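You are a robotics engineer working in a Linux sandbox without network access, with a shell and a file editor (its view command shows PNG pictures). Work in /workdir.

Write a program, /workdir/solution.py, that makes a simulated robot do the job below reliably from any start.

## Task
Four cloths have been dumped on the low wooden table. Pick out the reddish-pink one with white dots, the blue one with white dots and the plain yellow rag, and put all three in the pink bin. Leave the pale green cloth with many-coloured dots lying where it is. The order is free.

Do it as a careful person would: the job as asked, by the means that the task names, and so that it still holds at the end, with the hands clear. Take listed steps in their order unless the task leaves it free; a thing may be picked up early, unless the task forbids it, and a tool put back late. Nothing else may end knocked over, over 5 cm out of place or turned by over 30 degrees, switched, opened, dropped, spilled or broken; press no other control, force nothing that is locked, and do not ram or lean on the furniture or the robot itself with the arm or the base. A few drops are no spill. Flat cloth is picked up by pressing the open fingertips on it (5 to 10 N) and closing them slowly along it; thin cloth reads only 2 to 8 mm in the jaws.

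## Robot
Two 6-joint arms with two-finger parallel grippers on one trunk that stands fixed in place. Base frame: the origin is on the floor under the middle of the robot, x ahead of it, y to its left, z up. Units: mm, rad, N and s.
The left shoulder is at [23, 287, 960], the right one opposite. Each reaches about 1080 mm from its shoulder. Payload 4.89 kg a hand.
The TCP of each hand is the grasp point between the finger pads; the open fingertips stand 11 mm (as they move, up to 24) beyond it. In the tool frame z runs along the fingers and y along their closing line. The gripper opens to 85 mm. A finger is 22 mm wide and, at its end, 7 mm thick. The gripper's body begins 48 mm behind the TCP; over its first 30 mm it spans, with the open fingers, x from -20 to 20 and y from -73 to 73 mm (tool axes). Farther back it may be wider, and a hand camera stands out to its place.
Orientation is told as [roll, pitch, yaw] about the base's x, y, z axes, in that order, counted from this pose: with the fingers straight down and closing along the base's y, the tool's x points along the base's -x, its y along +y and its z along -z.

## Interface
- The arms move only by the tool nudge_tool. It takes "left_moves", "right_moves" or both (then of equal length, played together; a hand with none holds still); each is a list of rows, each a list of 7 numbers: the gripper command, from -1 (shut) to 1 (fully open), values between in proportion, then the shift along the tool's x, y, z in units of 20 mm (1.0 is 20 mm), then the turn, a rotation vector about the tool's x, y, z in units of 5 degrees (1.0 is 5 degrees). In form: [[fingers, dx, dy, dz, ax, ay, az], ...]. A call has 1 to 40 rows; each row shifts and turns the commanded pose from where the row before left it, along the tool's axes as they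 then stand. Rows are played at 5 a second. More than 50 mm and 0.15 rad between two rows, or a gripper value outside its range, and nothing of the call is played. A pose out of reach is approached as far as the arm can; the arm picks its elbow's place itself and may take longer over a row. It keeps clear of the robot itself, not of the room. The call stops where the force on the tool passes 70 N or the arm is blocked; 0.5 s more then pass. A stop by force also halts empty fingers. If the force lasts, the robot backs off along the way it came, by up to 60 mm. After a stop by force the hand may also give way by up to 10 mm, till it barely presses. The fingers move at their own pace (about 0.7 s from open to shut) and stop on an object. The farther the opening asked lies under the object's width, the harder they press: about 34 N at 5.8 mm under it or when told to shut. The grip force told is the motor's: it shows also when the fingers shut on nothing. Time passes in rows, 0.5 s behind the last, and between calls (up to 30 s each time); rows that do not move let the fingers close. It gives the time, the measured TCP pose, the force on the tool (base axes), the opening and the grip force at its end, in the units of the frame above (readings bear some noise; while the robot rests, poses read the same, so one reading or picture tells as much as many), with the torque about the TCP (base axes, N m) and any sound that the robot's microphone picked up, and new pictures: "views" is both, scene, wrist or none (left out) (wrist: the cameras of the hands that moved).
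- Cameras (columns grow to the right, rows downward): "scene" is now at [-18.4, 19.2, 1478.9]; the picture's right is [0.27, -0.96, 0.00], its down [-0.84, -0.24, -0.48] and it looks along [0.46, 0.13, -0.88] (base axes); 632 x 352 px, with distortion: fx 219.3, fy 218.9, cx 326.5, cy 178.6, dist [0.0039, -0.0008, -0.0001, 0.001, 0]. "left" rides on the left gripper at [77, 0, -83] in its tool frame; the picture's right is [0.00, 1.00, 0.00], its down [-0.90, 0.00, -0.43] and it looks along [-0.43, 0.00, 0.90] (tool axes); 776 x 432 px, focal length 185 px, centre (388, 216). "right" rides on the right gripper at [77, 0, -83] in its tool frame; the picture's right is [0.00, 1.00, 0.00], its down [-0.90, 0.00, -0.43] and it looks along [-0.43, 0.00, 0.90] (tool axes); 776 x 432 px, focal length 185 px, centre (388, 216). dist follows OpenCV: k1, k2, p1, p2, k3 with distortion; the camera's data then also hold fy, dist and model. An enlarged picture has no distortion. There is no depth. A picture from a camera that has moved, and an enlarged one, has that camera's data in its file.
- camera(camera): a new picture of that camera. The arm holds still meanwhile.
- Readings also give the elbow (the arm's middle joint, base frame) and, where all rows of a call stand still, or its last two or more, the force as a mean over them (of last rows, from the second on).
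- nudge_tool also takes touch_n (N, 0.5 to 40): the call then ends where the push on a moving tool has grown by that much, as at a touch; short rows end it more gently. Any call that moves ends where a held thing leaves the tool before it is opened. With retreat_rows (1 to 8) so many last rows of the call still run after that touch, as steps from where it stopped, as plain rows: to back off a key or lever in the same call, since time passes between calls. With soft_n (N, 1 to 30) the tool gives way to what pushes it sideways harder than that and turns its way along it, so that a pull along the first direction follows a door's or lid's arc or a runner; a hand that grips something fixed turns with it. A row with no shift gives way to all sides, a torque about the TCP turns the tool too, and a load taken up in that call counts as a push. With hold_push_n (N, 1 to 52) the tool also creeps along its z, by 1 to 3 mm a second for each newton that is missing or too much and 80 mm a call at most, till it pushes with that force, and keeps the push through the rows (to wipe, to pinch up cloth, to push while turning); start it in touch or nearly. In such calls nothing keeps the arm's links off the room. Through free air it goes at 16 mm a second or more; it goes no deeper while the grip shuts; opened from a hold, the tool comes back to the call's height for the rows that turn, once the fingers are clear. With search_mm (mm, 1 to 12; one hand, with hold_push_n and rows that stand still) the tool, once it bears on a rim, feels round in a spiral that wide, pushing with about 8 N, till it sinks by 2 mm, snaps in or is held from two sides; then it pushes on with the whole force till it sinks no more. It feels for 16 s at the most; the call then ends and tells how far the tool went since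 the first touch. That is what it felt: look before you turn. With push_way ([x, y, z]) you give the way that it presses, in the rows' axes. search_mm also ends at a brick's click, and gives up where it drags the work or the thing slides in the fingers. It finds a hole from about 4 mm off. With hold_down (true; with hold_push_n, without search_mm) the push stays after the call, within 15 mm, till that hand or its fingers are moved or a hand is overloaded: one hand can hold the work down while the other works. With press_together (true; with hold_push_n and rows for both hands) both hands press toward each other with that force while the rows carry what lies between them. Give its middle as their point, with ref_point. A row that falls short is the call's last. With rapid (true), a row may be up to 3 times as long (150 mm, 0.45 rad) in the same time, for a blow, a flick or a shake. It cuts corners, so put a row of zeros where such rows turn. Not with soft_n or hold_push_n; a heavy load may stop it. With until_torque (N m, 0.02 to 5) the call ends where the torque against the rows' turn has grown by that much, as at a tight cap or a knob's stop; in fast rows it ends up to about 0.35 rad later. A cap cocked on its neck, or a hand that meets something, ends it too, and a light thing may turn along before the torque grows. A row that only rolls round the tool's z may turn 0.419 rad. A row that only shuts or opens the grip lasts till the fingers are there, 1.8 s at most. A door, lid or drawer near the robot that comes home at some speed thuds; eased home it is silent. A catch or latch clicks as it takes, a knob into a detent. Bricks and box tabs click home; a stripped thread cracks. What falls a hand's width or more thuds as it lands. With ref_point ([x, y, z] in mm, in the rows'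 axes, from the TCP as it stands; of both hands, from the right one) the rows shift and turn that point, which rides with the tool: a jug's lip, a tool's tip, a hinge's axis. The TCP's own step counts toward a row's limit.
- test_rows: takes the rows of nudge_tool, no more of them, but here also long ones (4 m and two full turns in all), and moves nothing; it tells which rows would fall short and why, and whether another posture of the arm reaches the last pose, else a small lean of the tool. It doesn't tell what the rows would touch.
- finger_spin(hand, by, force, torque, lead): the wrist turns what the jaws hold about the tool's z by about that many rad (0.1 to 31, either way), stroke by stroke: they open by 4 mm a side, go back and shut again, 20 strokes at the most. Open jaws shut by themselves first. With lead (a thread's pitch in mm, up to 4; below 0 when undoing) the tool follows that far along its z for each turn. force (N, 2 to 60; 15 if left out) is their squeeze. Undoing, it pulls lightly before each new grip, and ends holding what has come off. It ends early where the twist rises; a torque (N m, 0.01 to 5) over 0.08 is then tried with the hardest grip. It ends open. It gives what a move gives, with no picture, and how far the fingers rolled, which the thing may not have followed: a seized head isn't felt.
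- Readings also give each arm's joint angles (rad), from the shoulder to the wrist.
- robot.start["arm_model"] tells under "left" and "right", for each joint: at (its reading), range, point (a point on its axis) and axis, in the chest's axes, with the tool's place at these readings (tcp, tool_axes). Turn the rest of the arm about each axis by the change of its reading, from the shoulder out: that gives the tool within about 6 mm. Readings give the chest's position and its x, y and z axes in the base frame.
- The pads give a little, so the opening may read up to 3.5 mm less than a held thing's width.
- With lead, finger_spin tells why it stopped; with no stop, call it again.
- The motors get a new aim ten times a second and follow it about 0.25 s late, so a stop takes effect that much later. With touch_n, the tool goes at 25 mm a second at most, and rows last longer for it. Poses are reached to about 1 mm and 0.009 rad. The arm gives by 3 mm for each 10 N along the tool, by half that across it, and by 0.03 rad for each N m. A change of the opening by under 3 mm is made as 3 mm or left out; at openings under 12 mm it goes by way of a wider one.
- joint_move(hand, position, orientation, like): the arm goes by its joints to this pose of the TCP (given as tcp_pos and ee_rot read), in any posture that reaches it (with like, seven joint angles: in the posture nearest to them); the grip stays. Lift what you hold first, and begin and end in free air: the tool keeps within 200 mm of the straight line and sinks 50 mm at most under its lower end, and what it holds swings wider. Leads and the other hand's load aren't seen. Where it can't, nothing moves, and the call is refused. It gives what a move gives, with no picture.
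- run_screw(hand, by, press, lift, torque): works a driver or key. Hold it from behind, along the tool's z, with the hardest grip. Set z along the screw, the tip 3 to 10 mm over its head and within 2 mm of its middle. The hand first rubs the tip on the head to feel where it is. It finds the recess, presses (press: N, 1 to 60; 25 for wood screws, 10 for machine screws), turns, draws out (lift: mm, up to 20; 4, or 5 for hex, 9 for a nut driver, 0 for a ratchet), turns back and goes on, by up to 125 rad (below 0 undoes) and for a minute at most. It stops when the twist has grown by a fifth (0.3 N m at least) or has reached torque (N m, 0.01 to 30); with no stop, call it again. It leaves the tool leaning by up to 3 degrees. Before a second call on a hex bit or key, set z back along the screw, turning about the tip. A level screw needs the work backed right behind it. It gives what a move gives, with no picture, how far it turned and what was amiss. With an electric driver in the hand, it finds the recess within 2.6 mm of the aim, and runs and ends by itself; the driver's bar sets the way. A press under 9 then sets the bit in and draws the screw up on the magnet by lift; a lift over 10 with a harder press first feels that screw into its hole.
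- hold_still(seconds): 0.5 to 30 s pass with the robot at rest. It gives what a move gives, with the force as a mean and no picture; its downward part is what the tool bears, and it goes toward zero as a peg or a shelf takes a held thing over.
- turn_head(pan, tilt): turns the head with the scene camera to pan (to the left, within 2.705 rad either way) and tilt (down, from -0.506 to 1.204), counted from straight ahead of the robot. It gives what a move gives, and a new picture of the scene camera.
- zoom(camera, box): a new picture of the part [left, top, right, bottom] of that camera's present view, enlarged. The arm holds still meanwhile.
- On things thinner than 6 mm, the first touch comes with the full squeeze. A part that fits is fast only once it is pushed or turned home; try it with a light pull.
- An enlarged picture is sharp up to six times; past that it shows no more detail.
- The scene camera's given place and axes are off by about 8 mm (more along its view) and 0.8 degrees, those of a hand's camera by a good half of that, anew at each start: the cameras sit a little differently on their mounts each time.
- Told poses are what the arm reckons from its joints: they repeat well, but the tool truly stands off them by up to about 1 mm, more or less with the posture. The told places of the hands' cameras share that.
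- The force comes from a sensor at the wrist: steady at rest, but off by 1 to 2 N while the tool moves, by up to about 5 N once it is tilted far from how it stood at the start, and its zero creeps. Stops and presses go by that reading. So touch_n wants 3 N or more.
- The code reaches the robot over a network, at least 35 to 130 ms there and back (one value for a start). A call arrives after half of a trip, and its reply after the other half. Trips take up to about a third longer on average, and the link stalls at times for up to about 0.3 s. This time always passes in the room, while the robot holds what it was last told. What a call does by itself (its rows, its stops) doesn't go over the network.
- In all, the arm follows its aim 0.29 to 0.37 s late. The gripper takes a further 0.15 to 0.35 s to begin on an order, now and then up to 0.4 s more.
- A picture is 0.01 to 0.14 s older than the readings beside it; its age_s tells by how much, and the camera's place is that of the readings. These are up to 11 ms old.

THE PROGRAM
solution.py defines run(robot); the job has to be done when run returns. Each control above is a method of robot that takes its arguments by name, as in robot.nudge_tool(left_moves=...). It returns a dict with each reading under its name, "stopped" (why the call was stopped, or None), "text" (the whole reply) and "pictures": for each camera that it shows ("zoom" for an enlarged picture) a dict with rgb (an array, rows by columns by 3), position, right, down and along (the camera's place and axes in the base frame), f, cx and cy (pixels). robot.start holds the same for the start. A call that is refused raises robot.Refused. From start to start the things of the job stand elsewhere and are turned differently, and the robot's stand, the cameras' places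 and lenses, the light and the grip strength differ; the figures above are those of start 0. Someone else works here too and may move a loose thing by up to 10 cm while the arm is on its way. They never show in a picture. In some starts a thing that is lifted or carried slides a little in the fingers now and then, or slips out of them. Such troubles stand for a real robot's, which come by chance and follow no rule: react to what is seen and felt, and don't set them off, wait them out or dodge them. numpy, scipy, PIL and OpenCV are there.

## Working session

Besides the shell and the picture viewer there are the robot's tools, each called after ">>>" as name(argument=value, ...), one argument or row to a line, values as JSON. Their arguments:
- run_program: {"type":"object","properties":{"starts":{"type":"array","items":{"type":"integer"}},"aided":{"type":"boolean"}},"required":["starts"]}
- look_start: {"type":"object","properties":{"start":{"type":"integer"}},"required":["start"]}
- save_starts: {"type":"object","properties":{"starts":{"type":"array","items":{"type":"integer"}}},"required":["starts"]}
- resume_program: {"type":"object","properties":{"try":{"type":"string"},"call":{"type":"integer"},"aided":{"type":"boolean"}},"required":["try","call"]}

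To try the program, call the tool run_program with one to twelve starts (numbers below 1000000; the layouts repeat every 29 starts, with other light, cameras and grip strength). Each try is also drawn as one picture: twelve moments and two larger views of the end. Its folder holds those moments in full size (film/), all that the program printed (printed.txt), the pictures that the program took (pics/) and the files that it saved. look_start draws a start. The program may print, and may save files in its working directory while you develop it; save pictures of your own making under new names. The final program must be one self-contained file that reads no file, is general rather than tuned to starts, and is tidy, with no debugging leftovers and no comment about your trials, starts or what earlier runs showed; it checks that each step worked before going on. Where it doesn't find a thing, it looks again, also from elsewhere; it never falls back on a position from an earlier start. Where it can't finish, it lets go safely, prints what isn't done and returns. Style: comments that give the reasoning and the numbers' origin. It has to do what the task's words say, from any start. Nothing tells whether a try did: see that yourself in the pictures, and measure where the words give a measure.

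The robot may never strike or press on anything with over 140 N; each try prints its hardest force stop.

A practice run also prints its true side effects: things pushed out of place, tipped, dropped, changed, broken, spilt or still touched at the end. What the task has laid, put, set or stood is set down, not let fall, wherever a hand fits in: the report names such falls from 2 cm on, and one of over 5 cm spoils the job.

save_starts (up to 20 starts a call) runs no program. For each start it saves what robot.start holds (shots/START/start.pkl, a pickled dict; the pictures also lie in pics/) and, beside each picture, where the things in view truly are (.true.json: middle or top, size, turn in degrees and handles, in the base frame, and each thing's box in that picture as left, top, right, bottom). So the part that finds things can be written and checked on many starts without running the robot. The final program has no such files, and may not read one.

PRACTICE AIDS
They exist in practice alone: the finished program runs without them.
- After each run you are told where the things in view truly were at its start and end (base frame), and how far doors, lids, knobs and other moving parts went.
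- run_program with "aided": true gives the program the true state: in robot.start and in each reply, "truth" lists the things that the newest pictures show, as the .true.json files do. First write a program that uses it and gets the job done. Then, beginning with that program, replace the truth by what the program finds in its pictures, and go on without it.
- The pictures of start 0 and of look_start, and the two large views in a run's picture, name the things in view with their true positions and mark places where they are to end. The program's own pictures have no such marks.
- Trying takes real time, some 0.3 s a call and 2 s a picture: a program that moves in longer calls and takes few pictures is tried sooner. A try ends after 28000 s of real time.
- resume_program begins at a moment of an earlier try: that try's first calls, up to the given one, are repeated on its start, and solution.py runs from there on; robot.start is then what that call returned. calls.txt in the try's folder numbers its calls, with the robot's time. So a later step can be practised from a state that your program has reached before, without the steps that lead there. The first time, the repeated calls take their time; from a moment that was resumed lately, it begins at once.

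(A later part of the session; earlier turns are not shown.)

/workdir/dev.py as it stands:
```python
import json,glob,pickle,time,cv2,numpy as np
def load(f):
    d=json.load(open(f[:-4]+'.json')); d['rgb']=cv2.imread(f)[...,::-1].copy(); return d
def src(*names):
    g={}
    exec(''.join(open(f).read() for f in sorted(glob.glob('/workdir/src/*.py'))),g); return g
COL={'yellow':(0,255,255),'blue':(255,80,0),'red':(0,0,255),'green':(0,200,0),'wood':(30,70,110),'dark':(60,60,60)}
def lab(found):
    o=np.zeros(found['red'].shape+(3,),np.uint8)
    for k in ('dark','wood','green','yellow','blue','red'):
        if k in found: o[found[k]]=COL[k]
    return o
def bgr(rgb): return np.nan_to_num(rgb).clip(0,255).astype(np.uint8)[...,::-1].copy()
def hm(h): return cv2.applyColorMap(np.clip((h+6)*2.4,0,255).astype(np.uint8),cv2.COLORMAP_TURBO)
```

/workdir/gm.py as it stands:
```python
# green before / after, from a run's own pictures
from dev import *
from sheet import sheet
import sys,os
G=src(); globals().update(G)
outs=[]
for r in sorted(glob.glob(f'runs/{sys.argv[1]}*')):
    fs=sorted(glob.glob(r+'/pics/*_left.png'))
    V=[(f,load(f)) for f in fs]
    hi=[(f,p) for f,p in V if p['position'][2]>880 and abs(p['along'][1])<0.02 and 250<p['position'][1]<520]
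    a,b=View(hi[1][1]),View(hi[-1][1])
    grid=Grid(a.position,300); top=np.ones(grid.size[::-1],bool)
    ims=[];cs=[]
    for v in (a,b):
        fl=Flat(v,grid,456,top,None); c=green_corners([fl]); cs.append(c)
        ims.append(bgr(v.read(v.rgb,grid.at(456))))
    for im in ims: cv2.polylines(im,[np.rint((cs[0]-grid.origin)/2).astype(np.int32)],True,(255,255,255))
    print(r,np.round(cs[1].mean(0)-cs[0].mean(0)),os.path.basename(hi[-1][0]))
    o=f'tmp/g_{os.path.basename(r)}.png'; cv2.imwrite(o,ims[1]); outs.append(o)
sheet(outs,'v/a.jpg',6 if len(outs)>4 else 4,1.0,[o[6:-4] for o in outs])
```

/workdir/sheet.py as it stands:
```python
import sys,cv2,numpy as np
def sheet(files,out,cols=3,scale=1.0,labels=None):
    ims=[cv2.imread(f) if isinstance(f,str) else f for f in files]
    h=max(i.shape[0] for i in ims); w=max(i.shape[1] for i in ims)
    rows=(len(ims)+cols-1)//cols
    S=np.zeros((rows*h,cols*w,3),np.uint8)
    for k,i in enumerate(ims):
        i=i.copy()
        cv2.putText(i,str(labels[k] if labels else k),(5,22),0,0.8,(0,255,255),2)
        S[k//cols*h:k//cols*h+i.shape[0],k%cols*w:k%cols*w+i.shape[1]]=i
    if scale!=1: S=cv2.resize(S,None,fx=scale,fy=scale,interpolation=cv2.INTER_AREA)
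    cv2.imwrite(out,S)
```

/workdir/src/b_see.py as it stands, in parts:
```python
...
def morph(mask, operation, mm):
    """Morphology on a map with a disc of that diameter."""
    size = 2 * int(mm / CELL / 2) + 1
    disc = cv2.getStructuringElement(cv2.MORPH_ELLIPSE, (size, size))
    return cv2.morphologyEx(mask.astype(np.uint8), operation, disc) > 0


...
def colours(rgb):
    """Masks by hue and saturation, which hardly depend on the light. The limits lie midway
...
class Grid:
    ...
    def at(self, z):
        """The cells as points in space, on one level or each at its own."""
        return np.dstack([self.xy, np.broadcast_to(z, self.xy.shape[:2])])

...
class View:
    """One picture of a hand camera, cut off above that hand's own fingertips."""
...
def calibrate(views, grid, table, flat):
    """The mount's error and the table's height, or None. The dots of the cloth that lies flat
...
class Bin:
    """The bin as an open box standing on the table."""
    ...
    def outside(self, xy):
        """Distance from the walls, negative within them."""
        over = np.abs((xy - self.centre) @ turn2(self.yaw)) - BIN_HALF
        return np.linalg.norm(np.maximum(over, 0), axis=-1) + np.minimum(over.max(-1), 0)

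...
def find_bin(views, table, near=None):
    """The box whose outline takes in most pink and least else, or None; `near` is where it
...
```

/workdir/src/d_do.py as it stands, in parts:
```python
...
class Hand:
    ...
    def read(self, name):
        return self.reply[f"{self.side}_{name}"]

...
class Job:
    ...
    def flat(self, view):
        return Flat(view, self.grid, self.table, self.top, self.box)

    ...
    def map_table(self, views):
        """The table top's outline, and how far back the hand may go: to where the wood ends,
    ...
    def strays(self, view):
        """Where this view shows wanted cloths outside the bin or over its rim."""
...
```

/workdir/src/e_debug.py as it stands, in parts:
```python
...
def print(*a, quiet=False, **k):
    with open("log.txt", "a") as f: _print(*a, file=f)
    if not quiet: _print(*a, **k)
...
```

>>> run_program(
  starts=[0,2,3,4,5,6,9,10,11,12,42,16],
)

```text
start 0: the program ran to its end; ended at 158 s after 129 calls; force stops 0; side effects: none; picture: runs/011_start0/film.png
truly, at the start (base frame, mm): cotton square middle [620.0, 350.0, 458.0], its own corners [[629.0, 242.0, 456.0], [634.0, 247.0, 458.0], [630.0, 249.0, 459.0], [625.0, 249.0, 462.0]], 27% lying open; keep bin middle [746.0, -127.0, 505.0], turned -146.0 degrees; cotton square middle [724.0, 310.0, 471.0], its own corners [[624.0, 410.0, 461.0], [624.0, 214.0, 456.0], [817.0, 290.0, 456.0], [792.0, 415.0, 456.0]], 42% lying open; cleaning rag middle [669.0, 352.0, 491.0], its own corners [[594.0, 426.0, 468.0], [618.0, 290.0, 460.0], [733.0, 290.0, 491.0], [733.0, 432.0, 457.0]], 46% lying open; framed picture middle [981.0, 385.0, 872.0], turned -90.0 degrees
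truly, at the end (base frame, mm): cotton square middle [766.0, -163.0, 494.0], its own corners [[654.0, -163.0, 459.0], [725.0, -132.0, 512.0], [721.0, -124.0, 518.0], [717.0, -125.0, 536.0]], 22% lying open; keep bin middle [746.0, -127.0, 505.0], turned -146.0 degrees; cotton square middle [753.0, -145.0, 477.0], its own corners [[780.0, -96.0, 460.0], [745.0, -85.0, 481.0], [696.0, -151.0, 463.0], [734.0, -197.0, 459.0]], 23% lying open; cleaning rag middle [732.0, -115.0, 466.0], its own corners [[714.0, -141.0, 459.0], [657.0, -74.0, 460.0], [777.0, -190.0, 459.0], [763.0, -109.0, 459.0]], 30% lying open
Done: the three cloths are in the bin.

start 2: the program ran to its end; ended at 154 s after 129 calls; force stops 0; side effects: none; picture: runs/011_start2/film.png
truly, at the start (base frame, mm): cotton square middle [720.0, 400.0, 458.0], its own corners [[729.0, 292.0, 456.0], [734.0, 297.0, 458.0], [730.0, 299.0, 459.0], [725.0, 299.0, 462.0]], 27% lying open; keep bin middle [842.0, 87.0, 505.0], turned -155.0 degrees; cotton square middle [824.0, 360.0, 471.0], its own corners [[724.0, 460.0, 461.0], [724.0, 264.0, 456.0], [917.0, 340.0, 456.0], [892.0, 465.0, 456.0]], 42% lying open; cleaning rag middle [769.0, 402.0, 491.0], its own corners [[694.0, 476.0, 468.0], [718.0, 340.0, 460.0], [833.0, 340.0, 491.0], [833.0, 482.0, 457.0]], 46% lying open; painting cloth middle [768.0, 478.0, 458.0], its own corners [[883.0, 588.0, 456.0], [665.0, 593.0, 456.0], [658.0, 374.0, 462.0], [875.0, 368.0, 456.0]], 100% lying open; framed picture middle [1081.0, 435.0, 872.0], turned -90.0 degrees
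truly, at the end (base frame, mm): cotton square middle [851.0, 56.0, 489.0], its own corners [[738.0, 82.0, 459.0], [830.0, 97.0, 502.0], [818.0, 107.0, 511.0], [813.0, 106.0, 517.0]], 22% lying open; keep bin middle [842.0, 87.0, 505.0], turned -155.0 degrees; cotton square middle [839.0, 103.0, 477.0], its own corners [[800.0, 158.0, 461.0], [826.0, 85.0, 464.0], [896.0, 51.0, 461.0], [868.0, 97.0, 470.0]], 24% lying open; cleaning rag middle [860.0, 113.0, 466.0], its own corners [[807.0, 168.0, 459.0], [777.0, 108.0, 459.0], [876.0, 10.0, 459.0], [846.0, 148.0, 461.0]], 37% lying open; framed picture middle [1081.0, 435.0, 872.0], turned -90.0 degrees
Done: the three cloths are in the bin.

start 3: the program ran to its end; ended at 163 s after 129 calls; force stops 0; side effects: none; picture: runs/011_start3/film.png
truly, at the start (base frame, mm): cotton square middle [720.0, 350.0, 458.0], its own corners [[729.0, 242.0, 456.0], [734.0, 247.0, 458.0], [730.0, 249.0, 459.0], [725.0, 249.0, 462.0]], 27% lying open; keep bin middle [764.0, 5.0, 505.0], turned -23.0 degrees; cotton square middle [824.0, 310.0, 471.0], its own corners [[724.0, 410.0, 461.0], [724.0, 214.0, 456.0], [917.0, 290.0, 456.0], [892.0, 415.0, 456.0]], 42% lying open; cleaning rag middle [769.0, 352.0, 491.0], its own corners [[694.0, 426.0, 468.0], [718.0, 290.0, 460.0], [833.0, 290.0, 491.0], [833.0, 432.0, 457.0]], 46% lying open; painting cloth middle [768.0, 428.0, 458.0], its own corners [[883.0, 538.0, 456.0], [665.0, 543.0, 456.0], [658.0, 324.0, 462.0], [875.0, 318.0, 456.0]], 100% lying open
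truly, at the end (base frame, mm): cotton square middle [783.0, -30.0, 493.0], its own corners [[874.0, 19.0, 459.0], [859.0, -13.0, 460.0], [854.0, -14.0, 469.0], [861.0, -12.0, 477.0]], 22% lying open; keep bin middle [764.0, 5.0, 505.0], turned -23.0 degrees; cotton square middle [753.0, -19.0, 479.0], its own corners [[734.0, -80.0, 460.0], [783.0, -17.0, 464.0], [703.0, 45.0, 459.0], [755.0, -22.0, 474.0]], 22% lying open; cleaning rag middle [739.0, -14.0, 466.0], its own corners [[722.0, -82.0, 459.0], [806.0, -36.0, 459.0], [791.0, 48.0, 459.0], [721.0, -34.0, 459.0]], 30% lying open
Done: the three cloths are in the bin.

start 4: the program ran to its end; ended at 159 s after 129 calls; force stops 0; side effects: none; picture: runs/011_start4/film.png
truly, at the start (base frame, mm): cotton square middle [670.0, 400.0, 458.0], its own corners [[679.0, 292.0, 456.0], [684.0, 297.0, 458.0], [680.0, 299.0, 459.0], [675.0, 299.0, 462.0]], 27% lying open; keep bin middle [695.0, 27.0, 505.0], turned -88.0 degrees; cotton square middle [774.0, 360.0, 471.0], its own corners [[674.0, 460.0, 461.0], [674.0, 264.0, 456.0], [867.0, 340.0, 456.0], [842.0, 465.0, 456.0]], 42% lying open; cleaning rag middle [719.0, 402.0, 491.0], its own corners [[644.0, 476.0, 468.0], [668.0, 340.0, 460.0], [783.0, 340.0, 491.0], [783.0, 482.0, 457.0]], 46% lying open; framed picture middle [1031.0, 435.0, 872.0], turned -90.0 degrees; painting cloth middle [718.0, 478.0, 458.0], its own corners [[833.0, 588.0, 456.0], [615.0, 593.0, 456.0], [608.0, 374.0, 462.0], [825.0, 368.0, 456.0]], 100% lying open
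truly, at the end (base frame, mm): cotton square middle [717.0, 31.0, 497.0], its own corners [[648.0, -51.0, 465.0], [679.0, 0.0, 508.0], [666.0, 16.0, 519.0], [660.0, 19.0, 534.0]], 21% lying open; keep bin middle [695.0, 27.0, 505.0], turned -88.0 degrees; cotton square middle [718.0, 38.0, 477.0], its own corners [[699.0, 69.0, 461.0], [664.0, 67.0, 476.0], [726.0, -17.0, 471.0], [729.0, -16.0, 460.0]], 22% lying open; cleaning rag middle [682.0, 17.0, 466.0], its own corners [[662.0, -3.0, 459.0], [696.0, -69.0, 475.0], [766.0, 3.0, 459.0], [691.0, 57.0, 459.0]], 35% lying open
Done: the three cloths are in the bin.

start 5: the program ran to its end; ended at 158 s after 129 calls; force stops 0; side effects: none; picture: runs/011_start5/film.png
truly, at the start (base frame, mm): cotton square middle [670.0, 450.0, 458.0], its own corners [[679.0, 342.0, 456.0], [684.0, 347.0, 458.0], [680.0, 349.0, 459.0], [675.0, 349.0, 462.0]], 27% lying open; keep bin middle [796.0, -67.0, 505.0], turned -89.0 degrees; cotton square middle [774.0, 410.0, 471.0], its own corners [[673.0, 511.0, 461.0], [674.0, 314.0, 456.0], [867.0, 391.0, 456.0], [842.0, 515.0, 456.0]], 42% lying open; cleaning rag middle [719.0, 452.0, 491.0], its own corners [[644.0, 526.0, 468.0], [668.0, 391.0, 460.0], [783.0, 390.0, 491.0], [783.0, 532.0, 457.0]], 46% lying open; framed picture middle [1031.0, 485.0, 872.0], turned -90.0 degrees; painting cloth middle [718.0, 528.0, 458.0], its own corners [[832.0, 638.0, 456.0], [615.0, 643.0, 456.0], [608.0, 425.0, 462.0], [824.0, 419.0, 456.0]], 100% lying open
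truly, at the end (base frame, mm): cotton square middle [837.0, -53.0, 490.0], its own corners [[768.0, -144.0, 459.0], [784.0, -87.0, 499.0], [773.0, -75.0, 515.0], [771.0, -86.0, 526.0]], 22% lying open; keep bin middle [796.0, -67.0, 505.0], turned -89.0 degrees; cotton square middle [779.0, -52.0, 479.0], its own corners [[723.0, -67.0, 488.0], [828.0, -86.0, 460.0], [843.0, -5.0, 460.0], [770.0, -55.0, 486.0]], 25% lying open
Done: the three cloths are in the bin.

start 6: the program ran to its end; ended at 162 s after 129 calls; force stops 0; side effects: none; picture: runs/011_start6/film.png
truly, at the start (base frame, mm): cotton square middle [720.0, 450.0, 458.0], its own corners [[729.0, 342.0, 456.0], [734.0, 347.0, 458.0], [730.0, 349.0, 459.0], [725.0, 349.0, 462.0]], 27% lying open; keep bin middle [720.0, -83.0, 505.0], turned -96.0 degrees; cotton square middle [824.0, 410.0, 471.0], its own corners [[724.0, 510.0, 461.0], [724.0, 314.0, 456.0], [917.0, 390.0, 456.0], [892.0, 515.0, 456.0]], 42% lying open; cleaning rag middle [769.0, 452.0, 491.0], its own corners [[694.0, 526.0, 468.0], [718.0, 390.0, 460.0], [833.0, 390.0, 491.0], [833.0, 532.0, 457.0]], 46% lying open
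truly, at the end (base frame, mm): cotton square middle [747.0, -82.0, 496.0], its own corners [[680.0, -162.0, 459.0], [708.0, -103.0, 509.0], [699.0, -102.0, 520.0], [696.0, -105.0, 533.0]], 22% lying open; keep bin middle [720.0, -83.0, 505.0], turned -96.0 degrees; cotton square middle [734.0, -87.0, 477.0], its own corners [[735.0, -33.0, 459.0], [683.0, -30.0, 460.0], [731.0, -103.0, 468.0], [760.0, -130.0, 460.0]], 24% lying open; cleaning rag middle [710.0, -88.0, 464.0], its own corners [[648.0, -99.0, 462.0], [748.0, -170.0, 467.0], [785.0, -131.0, 459.0], [732.0, -36.0, 461.0]], 39% lying open
Done: the three cloths are in the bin.

start 9: the program ran to its end; ended at 162 s after 129 calls; force stops 0; side effects: none; picture: runs/011_start9/film.png
truly, at the start (base frame, mm): cotton square middle [670.0, 400.0, 458.0], its own corners [[679.0, 292.0, 456.0], [684.0, 297.0, 458.0], [680.0, 299.0, 459.0], [675.0, 299.0, 462.0]], 27% lying open; keep bin middle [803.0, -67.0, 505.0], turned -172.0 degrees; cotton square middle [774.0, 360.0, 471.0], its own corners [[674.0, 460.0, 461.0], [674.0, 264.0, 456.0], [867.0, 340.0, 456.0], [842.0, 465.0, 456.0]], 42% lying open; cleaning rag middle [719.0, 402.0, 491.0], its own corners [[644.0, 476.0, 468.0], [668.0, 340.0, 460.0], [783.0, 340.0, 491.0], [783.0, 482.0, 457.0]], 46% lying open
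truly, at the end (base frame, mm): cotton square middle [824.0, -108.0, 495.0], its own corners [[756.0, -22.0, 485.0], [795.0, -57.0, 502.0], [798.0, -50.0, 511.0], [793.0, -44.0, 527.0]], 22% lying open; keep bin middle [803.0, -67.0, 505.0], turned -172.0 degrees; cotton square middle [820.0, -92.0, 476.0], its own corners [[859.0, -76.0, 459.0], [822.0, -6.0, 482.0], [767.0, -55.0, 468.0], [781.0, -164.0, 459.0]], 19% lying open; cleaning rag middle [799.0, -49.0, 467.0], its own corners [[758.0, -25.0, 459.0], [747.0, -74.0, 459.0], [793.0, -137.0, 459.0], [847.0, -19.0, 459.0]], 30% lying open
Done: the three cloths are in the bin.

start 10: the program ran to its end; ended at 223 s after 182 calls; force stops 0; side effects: none; picture: runs/011_start10/film.png
truly, at the start (base frame, mm): cotton square middle [670.0, 400.0, 458.0], its own corners [[679.0, 292.0, 456.0], [684.0, 297.0, 458.0], [680.0, 299.0, 459.0], [675.0, 299.0, 462.0]], 27% lying open; keep bin middle [757.0, -52.0, 505.0], turned 129.0 degrees; cotton square middle [774.0, 360.0, 471.0], its own corners [[674.0, 460.0, 461.0], [674.0, 264.0, 456.0], [867.0, 340.0, 456.0], [842.0, 465.0, 456.0]], 42% lying open; cleaning rag middle [719.0, 402.0, 491.0], its own corners [[644.0, 476.0, 468.0], [668.0, 340.0, 460.0], [783.0, 340.0, 491.0], [783.0, 482.0, 457.0]], 46% lying open; framed picture middle [1031.0, 435.0, 872.0], turned -90.0 degrees; painting cloth middle [718.0, 478.0, 458.0], its own corners [[833.0, 588.0, 456.0], [615.0, 593.0, 456.0], [608.0, 374.0, 462.0], [825.0, 368.0, 456.0]], 100% lying open
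truly, at the end (base frame, mm): cotton square middle [755.0, -77.0, 487.0], its own corners [[751.0, 41.0, 462.0], [743.0, 30.0, 461.0], [709.0, -90.0, 542.0], [714.0, -85.0, 539.0]], 13% lying open; keep bin middle [757.0, -52.0, 505.0], turned 129.0 degrees; cotton square middle [710.0, -40.0, 484.0], its own corners [[699.0, -37.0, 459.0], [731.0, -83.0, 495.0], [755.0, -27.0, 468.0], [696.0, 10.0, 459.0]], 13% lying open; cleaning rag middle [727.0, -62.0, 475.0], its own corners [[746.0, -47.0, 471.0], [777.0, -7.0, 460.0], [727.0, 8.0, 461.0], [726.0, -91.0, 463.0]], 22% lying open
Trying again: the cloth has been moved.
Done: the three cloths are in the bin.

start 11: the program ran to its end; ended at 161 s after 129 calls; force stops 0; side effects: none; picture: runs/011_start11/film.png
truly, at the start (base frame, mm): cotton square middle [670.0, 400.0, 458.0], its own corners [[679.0, 292.0, 456.0], [684.0, 297.0, 458.0], [680.0, 299.0, 459.0], [675.0, 299.0, 461.0]], 27% lying open; keep bin middle [828.0, 134.0, 505.0], turned -173.0 degrees; cotton square middle [774.0, 360.0, 471.0], its own corners [[674.0, 460.0, 461.0], [674.0, 264.0, 456.0], [861.0, 340.0, 456.0], [842.0, 465.0, 456.0]], 41% lying open; cleaning rag middle [720.0, 404.0, 490.0], its own corners [[641.0, 472.0, 465.0], [669.0, 341.0, 460.0], [781.0, 339.0, 489.0], [783.0, 481.0, 457.0]], 44% lying open
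truly, at the end (base frame, mm): cotton square middle [828.0, 164.0, 501.0], its own corners [[754.0, 89.0, 459.0], [815.0, 97.0, 500.0], [826.0, 101.0, 500.0], [830.0, 100.0, 511.0]], 22% lying open; keep bin middle [828.0, 134.0, 505.0], turned -173.0 degrees; cotton square middle [828.0, 150.0, 480.0], its own corners [[784.0, 116.0, 462.0], [808.0, 78.0, 461.0], [887.0, 131.0, 462.0], [847.0, 234.0, 459.0]], 24% lying open; cleaning rag middle [824.0, 159.0, 465.0], its own corners [[797.0, 180.0, 459.0], [766.0, 124.0, 459.0], [795.0, 78.0, 459.0], [851.0, 173.0, 459.0]], 32% lying open; framed picture middle [1031.0, 435.0, 872.0], turned -90.0 degrees
Done: the three cloths are in the bin.

start 12: the program ran to its end; ended at 152 s after 126 calls; force stops 0; side effects: none; picture: runs/011_start12/film.png
truly, at the start (base frame, mm): cotton square middle [670.0, 450.0, 458.0], its own corners [[679.0, 342.0, 456.0], [684.0, 347.0, 458.0], [680.0, 349.0, 459.0], [675.0, 349.0, 462.0]], 27% lying open; keep bin middle [681.0, 141.0, 505.0], turned -123.0 degrees; cotton square middle [774.0, 410.0, 471.0], its own corners [[674.0, 510.0, 461.0], [674.0, 314.0, 456.0], [867.0, 390.0, 456.0], [842.0, 515.0, 456.0]], 42% lying open; cleaning rag middle [719.0, 452.0, 491.0], its own corners [[644.0, 526.0, 468.0], [668.0, 390.0, 460.0], [783.0, 390.0, 491.0], [783.0, 532.0, 457.0]], 46% lying open; painting cloth middle [718.0, 528.0, 458.0], its own corners [[833.0, 638.0, 456.0], [615.0, 643.0, 456.0], [608.0, 424.0, 462.0], [825.0, 418.0, 456.0]], 100% lying open; framed picture middle [1031.0, 485.0, 872.0], turned -90.0 degrees
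truly, at the end (base frame, mm): cotton square middle [642.0, 163.0, 500.0], its own corners [[695.0, 115.0, 493.0], [696.0, 118.0, 500.0], [695.0, 116.0, 505.0], [692.0, 116.0, 507.0]], 11% lying open; keep bin middle [681.0, 141.0, 505.0], turned -123.0 degrees; cotton square middle [663.0, 152.0, 477.0], its own corners [[612.0, 165.0, 459.0], [661.0, 136.0, 468.0], [751.0, 145.0, 459.0], [727.0, 138.0, 461.0]], 22% lying open; cleaning rag middle [667.0, 133.0, 464.0], its own corners [[624.0, 123.0, 459.0], [676.0, 84.0, 459.0], [691.0, 39.0, 459.0], [723.0, 223.0, 461.0]], 41% lying open
Done: the three cloths are in the bin.

start 42: the program ran to its end; ended at 146 s after 120 calls; force stops 0; side effects: none; picture: runs/011_start42/film.png
truly, at the start (base frame, mm): cotton square middle [670.0, 400.0, 458.0], its own corners [[679.0, 292.0, 456.0], [684.0, 297.0, 457.0], [680.0, 299.0, 459.0], [675.0, 299.0, 462.0]], 27% lying open; keep bin middle [769.0, 165.0, 505.0], turned -96.0 degrees; cotton square middle [774.0, 360.0, 471.0], its own corners [[674.0, 460.0, 461.0], [676.0, 278.0, 456.0], [867.0, 340.0, 456.0], [842.0, 465.0, 456.0]], 41% lying open; cleaning rag middle [719.0, 404.0, 490.0], its own corners [[646.0, 478.0, 464.0], [669.0, 340.0, 460.0], [780.0, 334.0, 487.0], [780.0, 483.0, 457.0]], 45% lying open; painting cloth middle [718.0, 478.0, 458.0], its own corners [[833.0, 588.0, 456.0], [615.0, 593.0, 456.0], [608.0, 374.0, 462.0], [825.0, 369.0, 456.0]], 100% lying open; framed picture middle [1031.0, 435.0, 872.0], turned -90.0 degrees
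truly, at the end (base frame, mm): cotton square middle [722.0, 177.0, 500.0], its own corners [[806.0, 171.0, 515.0], [797.0, 162.0, 512.0], [799.0, 162.0, 518.0], [796.0, 152.0, 528.0]], 15% lying open; keep bin middle [769.0, 165.0, 505.0], turned -96.0 degrees; cotton square middle [757.0, 167.0, 479.0], its own corners [[762.0, 125.0, 462.0], [817.0, 117.0, 459.0], [768.0, 210.0, 459.0], [724.0, 183.0, 477.0]], 24% lying open; framed picture middle [1031.0, 435.0, 872.0], turned -90.0 degrees
Done: the three cloths are in the bin.

start 16: the program ran to its end; ended at 158 s after 129 calls; force stops 0; side effects: none; picture: runs/011_start16/film.png
truly, at the start (base frame, mm): cotton square middle [670.0, 400.0, 458.0], its own corners [[679.0, 292.0, 456.0], [684.0, 297.0, 458.0], [680.0, 299.0, 459.0], [675.0, 299.0, 462.0]], 27% lying open; keep bin middle [803.0, -82.0, 505.0], turned -47.0 degrees; cotton square middle [774.0, 360.0, 471.0], its own corners [[673.0, 461.0, 461.0], [674.0, 264.0, 456.0], [867.0, 341.0, 456.0], [842.0, 465.0, 456.0]], 42% lying open; cleaning rag middle [719.0, 402.0, 491.0], its own corners [[644.0, 476.0, 468.0], [668.0, 341.0, 460.0], [783.0, 340.0, 491.0], [783.0, 482.0, 457.0]], 46% lying open
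truly, at the end (base frame, mm): cotton square middle [795.0, -81.0, 495.0], its own corners [[864.0, -157.0, 494.0], [817.0, -91.0, 500.0], [820.0, -107.0, 496.0], [814.0, -110.0, 504.0]], 22% lying open; keep bin middle [803.0, -82.0, 505.0], turned -47.0 degrees; cotton square middle [784.0, -105.0, 478.0], its own corners [[726.0, -135.0, 459.0], [818.0, -177.0, 459.0], [770.0, 10.0, 463.0], [810.0, -68.0, 469.0]], 21% lying open; cleaning rag middle [789.0, -101.0, 464.0], its own corners [[789.0, -157.0, 459.0], [838.0, -175.0, 464.0], [867.0, -58.0, 459.0], [771.0, -84.0, 459.0]], 33% lying open
Done: the three cloths are in the bin.
```

```bash
cd /workdir; python3 gm.py 011; cut -c1-170 runs/011_start10/log.txt | grep -v "bin moved\|put ("; for r in runs/011_*; do echo $r $(grep "agree low" $r/log.txt | awk '{print $3}') "|" $(grep "green bare" $r/log.txt | awk '{print $3}') "|" $(grep "bin moved" $r/log.txt | awk '{print $3}' | sort -n | tail -1); done
```

```text
runs/011_start0 [ 0. -7.] 147_left.png
runs/011_start10 [ 2. -7.] 205_left.png
runs/011_start11 [ 0. -8.] 148_left.png
runs/011_start12 [ 1. -6.] 144_left.png
runs/011_start16 [ -1. -15.] 147_left.png
runs/011_start2 [  0. -11.] 147_left.png
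runs/011_start3 [-1. -9.] 147_left.png
runs/011_start4 [ 1. -5.] 148_left.png
runs/011_start42 [-0. -6.] 136_left.png
runs/011_start5 [-2. -8.] 147_left.png
runs/011_start6 [-0. -5.] 147_left.png
runs/011_start9 [ 0. -9.] 147_left.png
   found {'yellow': ([724.65, 402.45]), 'blue': ([797.58, 335.65]), 'red': ([622.91, 363.5 ])}
pinch yellow [737. 374.] -30 60.0 48.55 0 table 454.7 back 968 green [717. 481.] bin [753. -55.] -50
   agree 0.97
   agree low 0.92
   shut (29.1, [737.2, 374.7, 528.5], 'F', 0.3, 'w', 2.1, 31.7, '', [])
   carry (31.2, [737.3, 374.6, 598.8], 'F', -0.2, 'w', 2.1, 32.5, '', [])
   green bare 0.0
   carry (33.6, [737.6, 374.5, 687.8], 'F', -0.4, 'w', 2.1, 32.2, '', [])
   carry (34.9, [737.6, 374.6, 744.8], 'F', -0.6, 'w', 2.1, 31.8, '', [])
   hang ({'yellow'}, (136.08974788620844), (290.08974788620844))
   carry (39.5, [752.9, -55.4, 744.9], 'F', 0.7, 'w', 2.1, 32.1, '', [])
   carry (42.0, [754.2, -54.5, 604.5], 'F', 0.2, 'w', 2.1, 32.6, '', [])
   down (46.9, [754.4, -53.8, 508.7], 'F', 1.3, 'w', 2.1, 31.8, '', [])
   found {'blue': ([772.31, 359.64]), 'red': ([629.37, 361.8 ])}
pinch blue [788. 316.] 60 68.0 None 27 table 454.7 back 968 green [717. 480.] bin [755. -54.] 129
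   agree 0.93
   touch h 2.32
   agree low 0.73
   shut (76.4, [765.8, 329.2, 481.3], 'F', 9.7, 'w', 4.4, 31.6, '', [])
   carry (78.5, [764.2, 329.1, 546.9], 'F', 0.1, 'w', 4.0, 31.6, '', [])
   green bare 0.0
   carry (81.0, [766.4, 329.3, 641.9], 'F', -0.7, 'w', 4.0, 31.4, '', [])
   carry (82.9, [765.7, 329.3, 743.8], 'F', 0.0, 'w', 4.0, 31.7, '', [])
   hang (set(), (71.08974788620844), (289.08974788620844))
   carry (84.7, [766.2, 329.1, 833.2], 'F', 0.1, 'w', 4.0, 32.5, '', [])
   hang ({'blue'}, (170.48974788620853), (378.48974788620853))
   carry (88.9, [755.9, -54.7, 832.5], 'F', 0.5, 'w', 4.0, 31.8, '', [])
   carry (92.3, [755.5, -53.5, 604.8], 'F', 0.3, 'w', 4.0, 31.5, '', [])
   down (96.8, [754.7, -53.8, 520.2], 'F', 0.8, 'w', 4.0, 32.2, '', [])
   found {'red': ([651.18, 357.5 ])}
pinch red [683. 310.] 45 68.0 None 31 table 454.7 back 968 green [717. 478.] bin [758. -52.] -51
   agree 0.95
   touch h 3.92
   agree low 0.47
Trying again: the cloth has been moved.
   found {'red': ([651.01, 357.4 ])}
pinch red [659. 313.] -60 68.0 None 31 table 454.7 back 968 green [718. 478.] bin [758. -52.] -51
   agree 0.94
   touch h 4.32
   agree low 0.94
   shut (141.6, [685.4, 329.5, 483.2], 'F', 8.4, 'w', 4.4, 8.3, '', [])
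   carry (143.9, [685.2, 329.6, 549.4], 'F', -0.4, 'w', 3.6, 5.4, '', [])
   green bare 0.0
   carry (146.4, [685.1, 329.0, 643.0], 'F', 0.2, 'w', 3.6, 6.1, '', [])
   carry (148.3, [685.8, 329.3, 745.0], 'F', -0.3, 'w', 3.6, 5.7, '', [])
   hang (set(), (70.28974788620849), (290.2897478862085))
   carry (150.1, [685.9, 329.3, 835.1], 'F', -0.4, 'w', 3.6, 5.3, '', [])
   hang (set(), (70.38974788620851), (380.3897478862085))
   carry (152.0, [685.7, 329.4, 924.0], 'F', 0.4, 'w', 3.6, 5.8, '', [])
   hang ({'red'}, (183.2897478862085), (469.2897478862085))
   carry (156.2, [756.7, -52.6, 924.1], 'F', 0.0, 'w', 3.6, 5.0, '', [])
   carry (160.2, [759.7, -53.4, 604.7], 'F', 0.7, 'w', 3.6, 4.9, '', [])
   down (164.3, [758.2, -52.0, 529.4], 'F', 1.2, 'w', 3.6, 5.5, '', [])
   found {'red': ([ 723.12, -264.97])}
pinch red [ 751. -101.] -45 68.0 None 0 table 454.7 back 968 green [721. 473.] bin [754. -53.] -51
   agree 1.0
   touch h 9.42
   agree low 1.0
   shut (189.1, [754.2, -101.7, 488.9], 'F', 7.8, 'w', 10.5, 29.6, '', [])
   carry (191.2, [753.1, -101.9, 554.7], 'F', -0.6, 'w', 9.7, 27.5, '', [])
   green bare 0.0
   carry (193.7, [754.6, -102.0, 649.1], 'F', -0.9, 'w', 9.7, 27.8, '', [])
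   carry (195.4, [753.7, -101.7, 744.2], 'F', -0.5, 'w', 9.7, 27.7, '', [])
   hang (set(), (71.48974788620853), (289.48974788620853))
   carry (197.2, [753.7, -101.9, 833.3], 'F', -0.5, 'w', 9.7, 27.5, '', [])
   hang (set(), (70.58974788620844), (378.58974788620844))
   carry (199.1, [753.9, -102.1, 922.2], 'F', -0.3, 'w', 9.7, 27.8, '', [])
   hang ({'yellow', 'red', 'blue'}, (283.48974788620853), (467.48974788620853))
   carry (202.5, [754.1, -52.7, 922.5], 'F', -0.4, 'w', 9.2, 26.1, '', [])
   carry (206.6, [753.7, -53.0, 604.0], 'F', -0.7, 'w', 9.2, 25.9, '', [])
   down (211.2, [754.3, -53.1, 509.5], 'F', 0.7, 'w', 9.2, 26.9, '', [])
Done: the three cloths are in the bin.
runs/011_start0 0.92 0.74 0.86 | 8.0 0.0 36.0 | 8.75
runs/011_start10 0.92 0.73 0.47 0.94 1.0 | 0.0 0.0 0.0 0.0 | 8.35
runs/011_start11 0.91 0.88 0.93 | 0.0 0.0 0.0 | 6.23
runs/011_start12 0.9 0.93 0.93 | 0.0 0.0 0.0 | 9.79
runs/011_start16 0.92 0.89 0.9 | 0.0 0.0 0.0 | 7.99
runs/011_start2 0.91 0.9 0.84 | 0.0 0.0 0.0 | 4.48
runs/011_start3 0.92 0.91 0.94 | 0.0 0.0 0.0 | 5.33
runs/011_start4 0.92 0.74 0.84 | 0.0 0.0 40.0 | 9.71
runs/011_start42 0.92 0.89 1.0 | 0.0 0.0 0.0 | 5.68
runs/011_start5 0.91 1.0 1.0 | 0.0 0.0 0.0 | 7.9
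runs/011_start6 0.9 0.82 0.82 | 0.0 0.0 0.0 | 2.94
runs/011_start9 0.92 0.81 0.81 | 0.0 0.0 0.0 | 4.18
```

View /workdir/v/a.jpg

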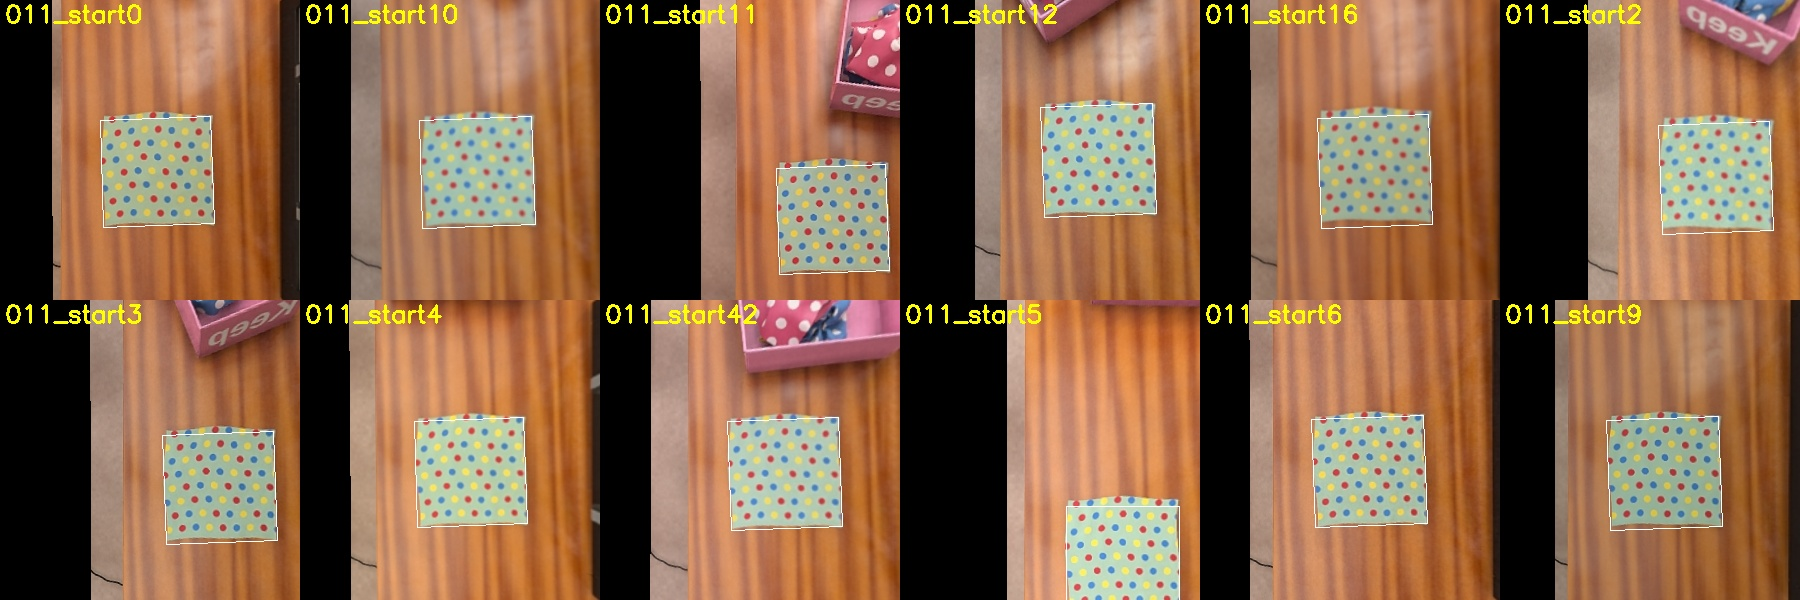

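```bash
cd /workdir && grep -n "camera" runs/011_start10/calls.txt | awk '$2>120 && $2<180' | tr '\n' ' ' | cut -c1-600; python3 - <<'E'
from dev import *
from sheet import sheet
fs=sorted(glob.glob('runs/011_start10/pics/*left.png'))
for f in fs:
    p=load(f); print(f[-12:-9],np.round(p['position']).astype(int).tolist(),end='; ')
E
```

```text
101:101 123.3 s camera 102:102 123.3 s camera 104:104 126.3 s camera 106:106 127.8 s camera 108:108 129.0 s camera 109:109 129.1 s camera 111:111 133.2 s camera 112:112 133.3 s camera 114:114 139.2 s camera 117:117 144.0 s camera 120:120 148.3 s camera 123:123 150.2 s camera 126:126 152.0 s camera 128:128 152.2 s camera 130:130 156.2 s camera 132:132 160.3 s camera 134:134 164.3 s camera 138:138 169.4 s camera 139:139 169.5 s camera 141:141 171.7 s camera 143:143 172.8 s camera 145:145 174.1 s camera 146:146 174.2 s camera 148:148 178.6 s camera 149:149 178.7 s camera 
000 [615, 239, 879]; 003 [544, 300, 879]; 005 [672, 432, 900]; 008 [716, 422, 761]; 010 [585, 491, 759]; 012 [717, 562, 760]; 015 [670, 431, 905]; 019 [715, 333, 765]; 021 [715, 474, 765]; 024 [654, 404, 765]; 028 [670, 414, 678]; 031 [671, 414, 612]; 034 [671, 414, 682]; 053 [723, -55, 906]; 056 [672, 430, 904]; 060 [762, 292, 765]; 062 [763, 429, 766]; 064 [702, 361, 766]; 069 [750, 249, 679]; 072 [749, 250, 558]; 075 [725, 263, 631]; 096 [726, -55, 906]; 100 [672, 432, 905]; 103 [640, 289, 765]; 105 [640, 429, 764]; 107 [581, 358, 766]; 112 [628, 255, 678]; 115 [628, 255, 559]; 118 [670, 433, 905]; 122 [641, 289, 765]; 124 [640, 429, 766]; 126 [580, 358, 764]; 131 [622, 381, 679]; 133 [621, 381, 560]; 137 [647, 396, 633]; 161 [728, -51, 906]; 164 [608, -226, 763]; 166 [676, -161, 766]; 168 [618, -228, 764]; 173 [698, -45, 678]; 175 [699, -46, 564]; 179 [698, -46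, 638]; 202 [725, -53, 905]; 205 [671, 431, 908]; 209 [721, -56, 903]; 
```

```bash
cd /workdir && cat > t7.py <<'E'
from dev import *
from sheet import sheet
G=src(); globals().update(G)
r='/workdir/runs/011_start10/pics/'
st=pickle.load(open(f'/workdir/shots/10/start.pkl','rb'))
class Rb: start=st
j=Job(Rb); j.table=455.
L=lambda n,m=np.zeros(6):View(load(r+f'{n:03d}_left.png'),m)
V=[L(n) for n in (5,8,10,12)]; j.map_table(V[:1])
j.mount,j.table=calibrate(V[2:]+V[:2],j.grid,455.,j.flat(V[2]).masks['green'])
v=L(161,j.mount); j.box=find_bin([v],j.table); print(j.box.centre,j.box.yaw)
out=[]
for n in (161,115):
    v=L(n,j.mount); fl=j.flat(v)
    im=bgr(v.read(v.rgb,j.grid.at(j.table))); o=lab({**fl.masks,'wood':fl.masks['bare']})
    o[morph(fl.bin,cv2.MORPH_GRADIENT,4)]=255
    out+= [im,o]
cv2.imwrite('v/a.jpg',np.hstack(out))
sheet([r+'161_left.png',r+'115_left.png'],'v/b.jpg',2,1)
E
python3 t7.py
```

```text
[753.14954476 -54.02655512] 2.2633373473352023
```

View /workdir/v/a.jpg

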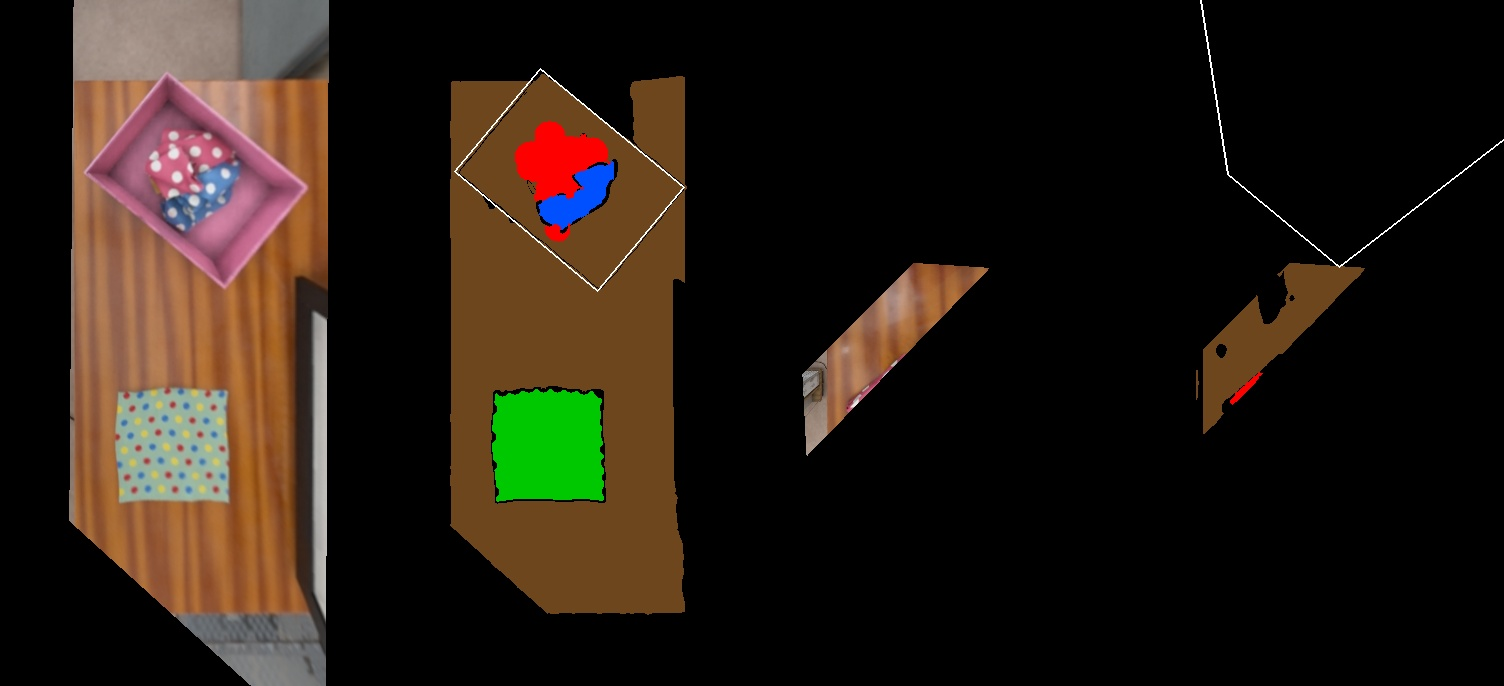

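View /workdir/v/b.jpg

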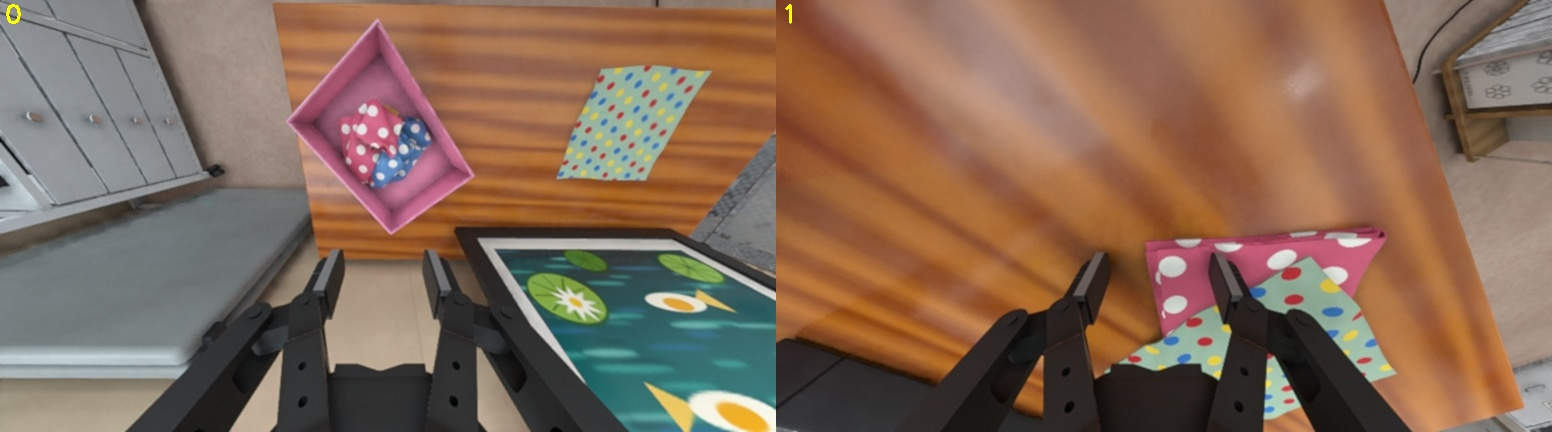

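```bash
cd /workdir && cat > replay.py <<'E'
# run the program against a try's recorded pictures and poses (as far as it takes the same path)
from dev import *
import os,re
class Replay:
    def __init__(s,run,start):
        s.run=run; s.start=start; s.pics=[f for f in sorted(glob.glob(run+'/pics/*.png')) if '/000_' not in f]
E
cat >> t7.py <<'E'
side=View(load(r+'016_right.png')); b0=find_bin([L(15,j.mount)],j.table); be=find_bin([side],j.table,b0)
wm=np.zeros(6); wm[:3]=side.told[1]@np.append(b0.centre-be.centre,0)
v=L(161,j.mount); j.map_table([L(5,j.mount)])
j.box=find_bin([v,View(load(r+'162_right.png'),wm)],j.table,Bin([758,-52],np.radians(-51),j.table)); print(j.box.centre,j.box.yaw)
fl=j.flat(v)
im=bgr(v.read(v.rgb,j.grid.at(j.table))); o=lab({**fl.masks,'wood':fl.masks['bare']})
o[morph(fl.bin,cv2.MORPH_GRADIENT,4)&~fl.masks['red']]=255
c=colours(np.nan_to_num(v.read(v.rgb,j.grid.at(j.table)))); w=np.dstack([c['white']*255,j.top*80,c['pink']*255]).astype(np.uint8)
cv2.imwrite('v/a.jpg',cv2.resize(np.hstack([x[:300,50:350] for x in (im,o,w)]),None,fx=1.6,fy=1.6))
E
rm replay.py; python3 t7.py
```

```text
[753.14954476 -54.02655512] 2.2633373473352023
[754. -54.] -0.8829750613742509
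```

View /workdir/v/a.jpg

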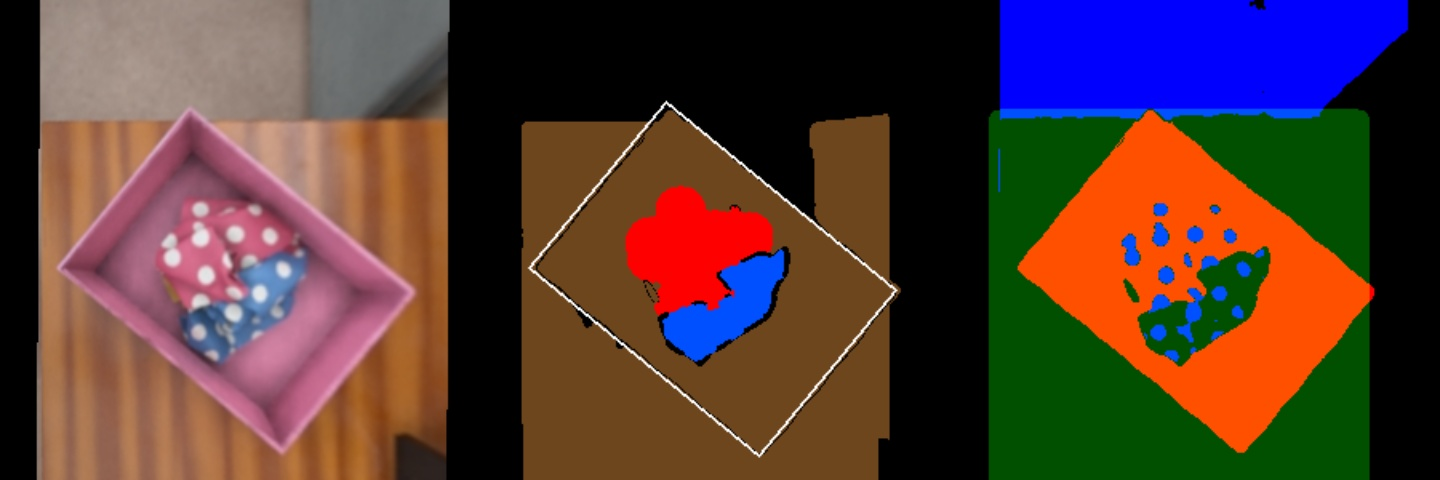

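```bash
cd /workdir && cat > t8.py <<'E'
# false strays under jitter, on all overview pictures of given runs
from dev import *
import sys,re
from multiprocessing import Pool
G=src(); globals().update(G)
def one(r):
    rng=np.random.default_rng(0)
    L=[(f[-12:-9],load(f)) for f in sorted(glob.glob(r+'/pics/*left.png'))]
    st=pickle.load(open('/workdir/shots/1/start.pkl','rb'))
    class Rb: start=st
    j=Job(Rb); j.table=455.
    V=[View(p) for n,p in L[2:6]]; j.map_table(V[:1])
    j.mount,j.table=calibrate(V[2:]+V[:2],j.grid,455.,j.flat(V[2]).masks['green']); j.map_table(V[:1])
    out=[]
    for n,p in L[6:]:
        if p['position'][2]<880: continue
        v=View(p,j.mount); b=find_bin([v],j.table,j.box)
        if b is None: out.append('nobin'); continue
        res={}
        for k in range(8):
            j.box=Bin(b.centre+rng.normal(0,2.5,2),b.yaw+rng.normal(0,.015),j.table); j.watch_bin=lambda v=():0
            j.grid.origin=j.grid.origin+0; key=''.join(x[0] for x in j.strays(v)) or '-'; res[key]=res.get(key,0)+1
        j.box=b
        out.append(('B' if b.outside(v.position[:2])<0 else 'H')+':'+','.join(k+(str(c) if c<8 else '') for k,c in res.items()))
    return r[5:]+' '+' '.join(out)
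if __name__=='__main__':
    with Pool(4) as p:
        for s in p.map(one,sorted(sum([glob.glob(f'runs/{a}*') for a in sys.argv[1:]],[]))): print(s)
E
nproc; python3 t8.py 011
```

```text
2
011_start0 H:ybr B:br H:br B:r H:r B:- H:- B:-
011_start10 H:ybr B:br H:br B:r H:r H:r B:- B:- H:- B:-7,r1
011_start11 H:ybr B:br H:br B:r H:r B:- H:- B:-
011_start12 H:ybr B:br H:br B:r H:r B:- H:- B:-7,r1
011_start16 H:ybr B:br H:br B:r H:r B:- H:- B:-
011_start2 H:ybr B:br H:br B:r H:r B:- H:- B:-
011_start3 H:ybr B:br H:br B:r H:r B:- H:- B:-
011_start4 H:ybr B:br H:br B:r H:r B:- H:- B:-
011_start42 H:ybr B:br H:br B:r H:r B:-6,r2 H:- B:-
011_start5 H:ybr B:br H:br B:r H:r B:- H:- B:-
011_start6 H:ybr B:br H:br B:r H:r B:- H:- B:r1,-7
011_start9 H:ybr B:br H:br B:r H:r B:- H:- B:-
```

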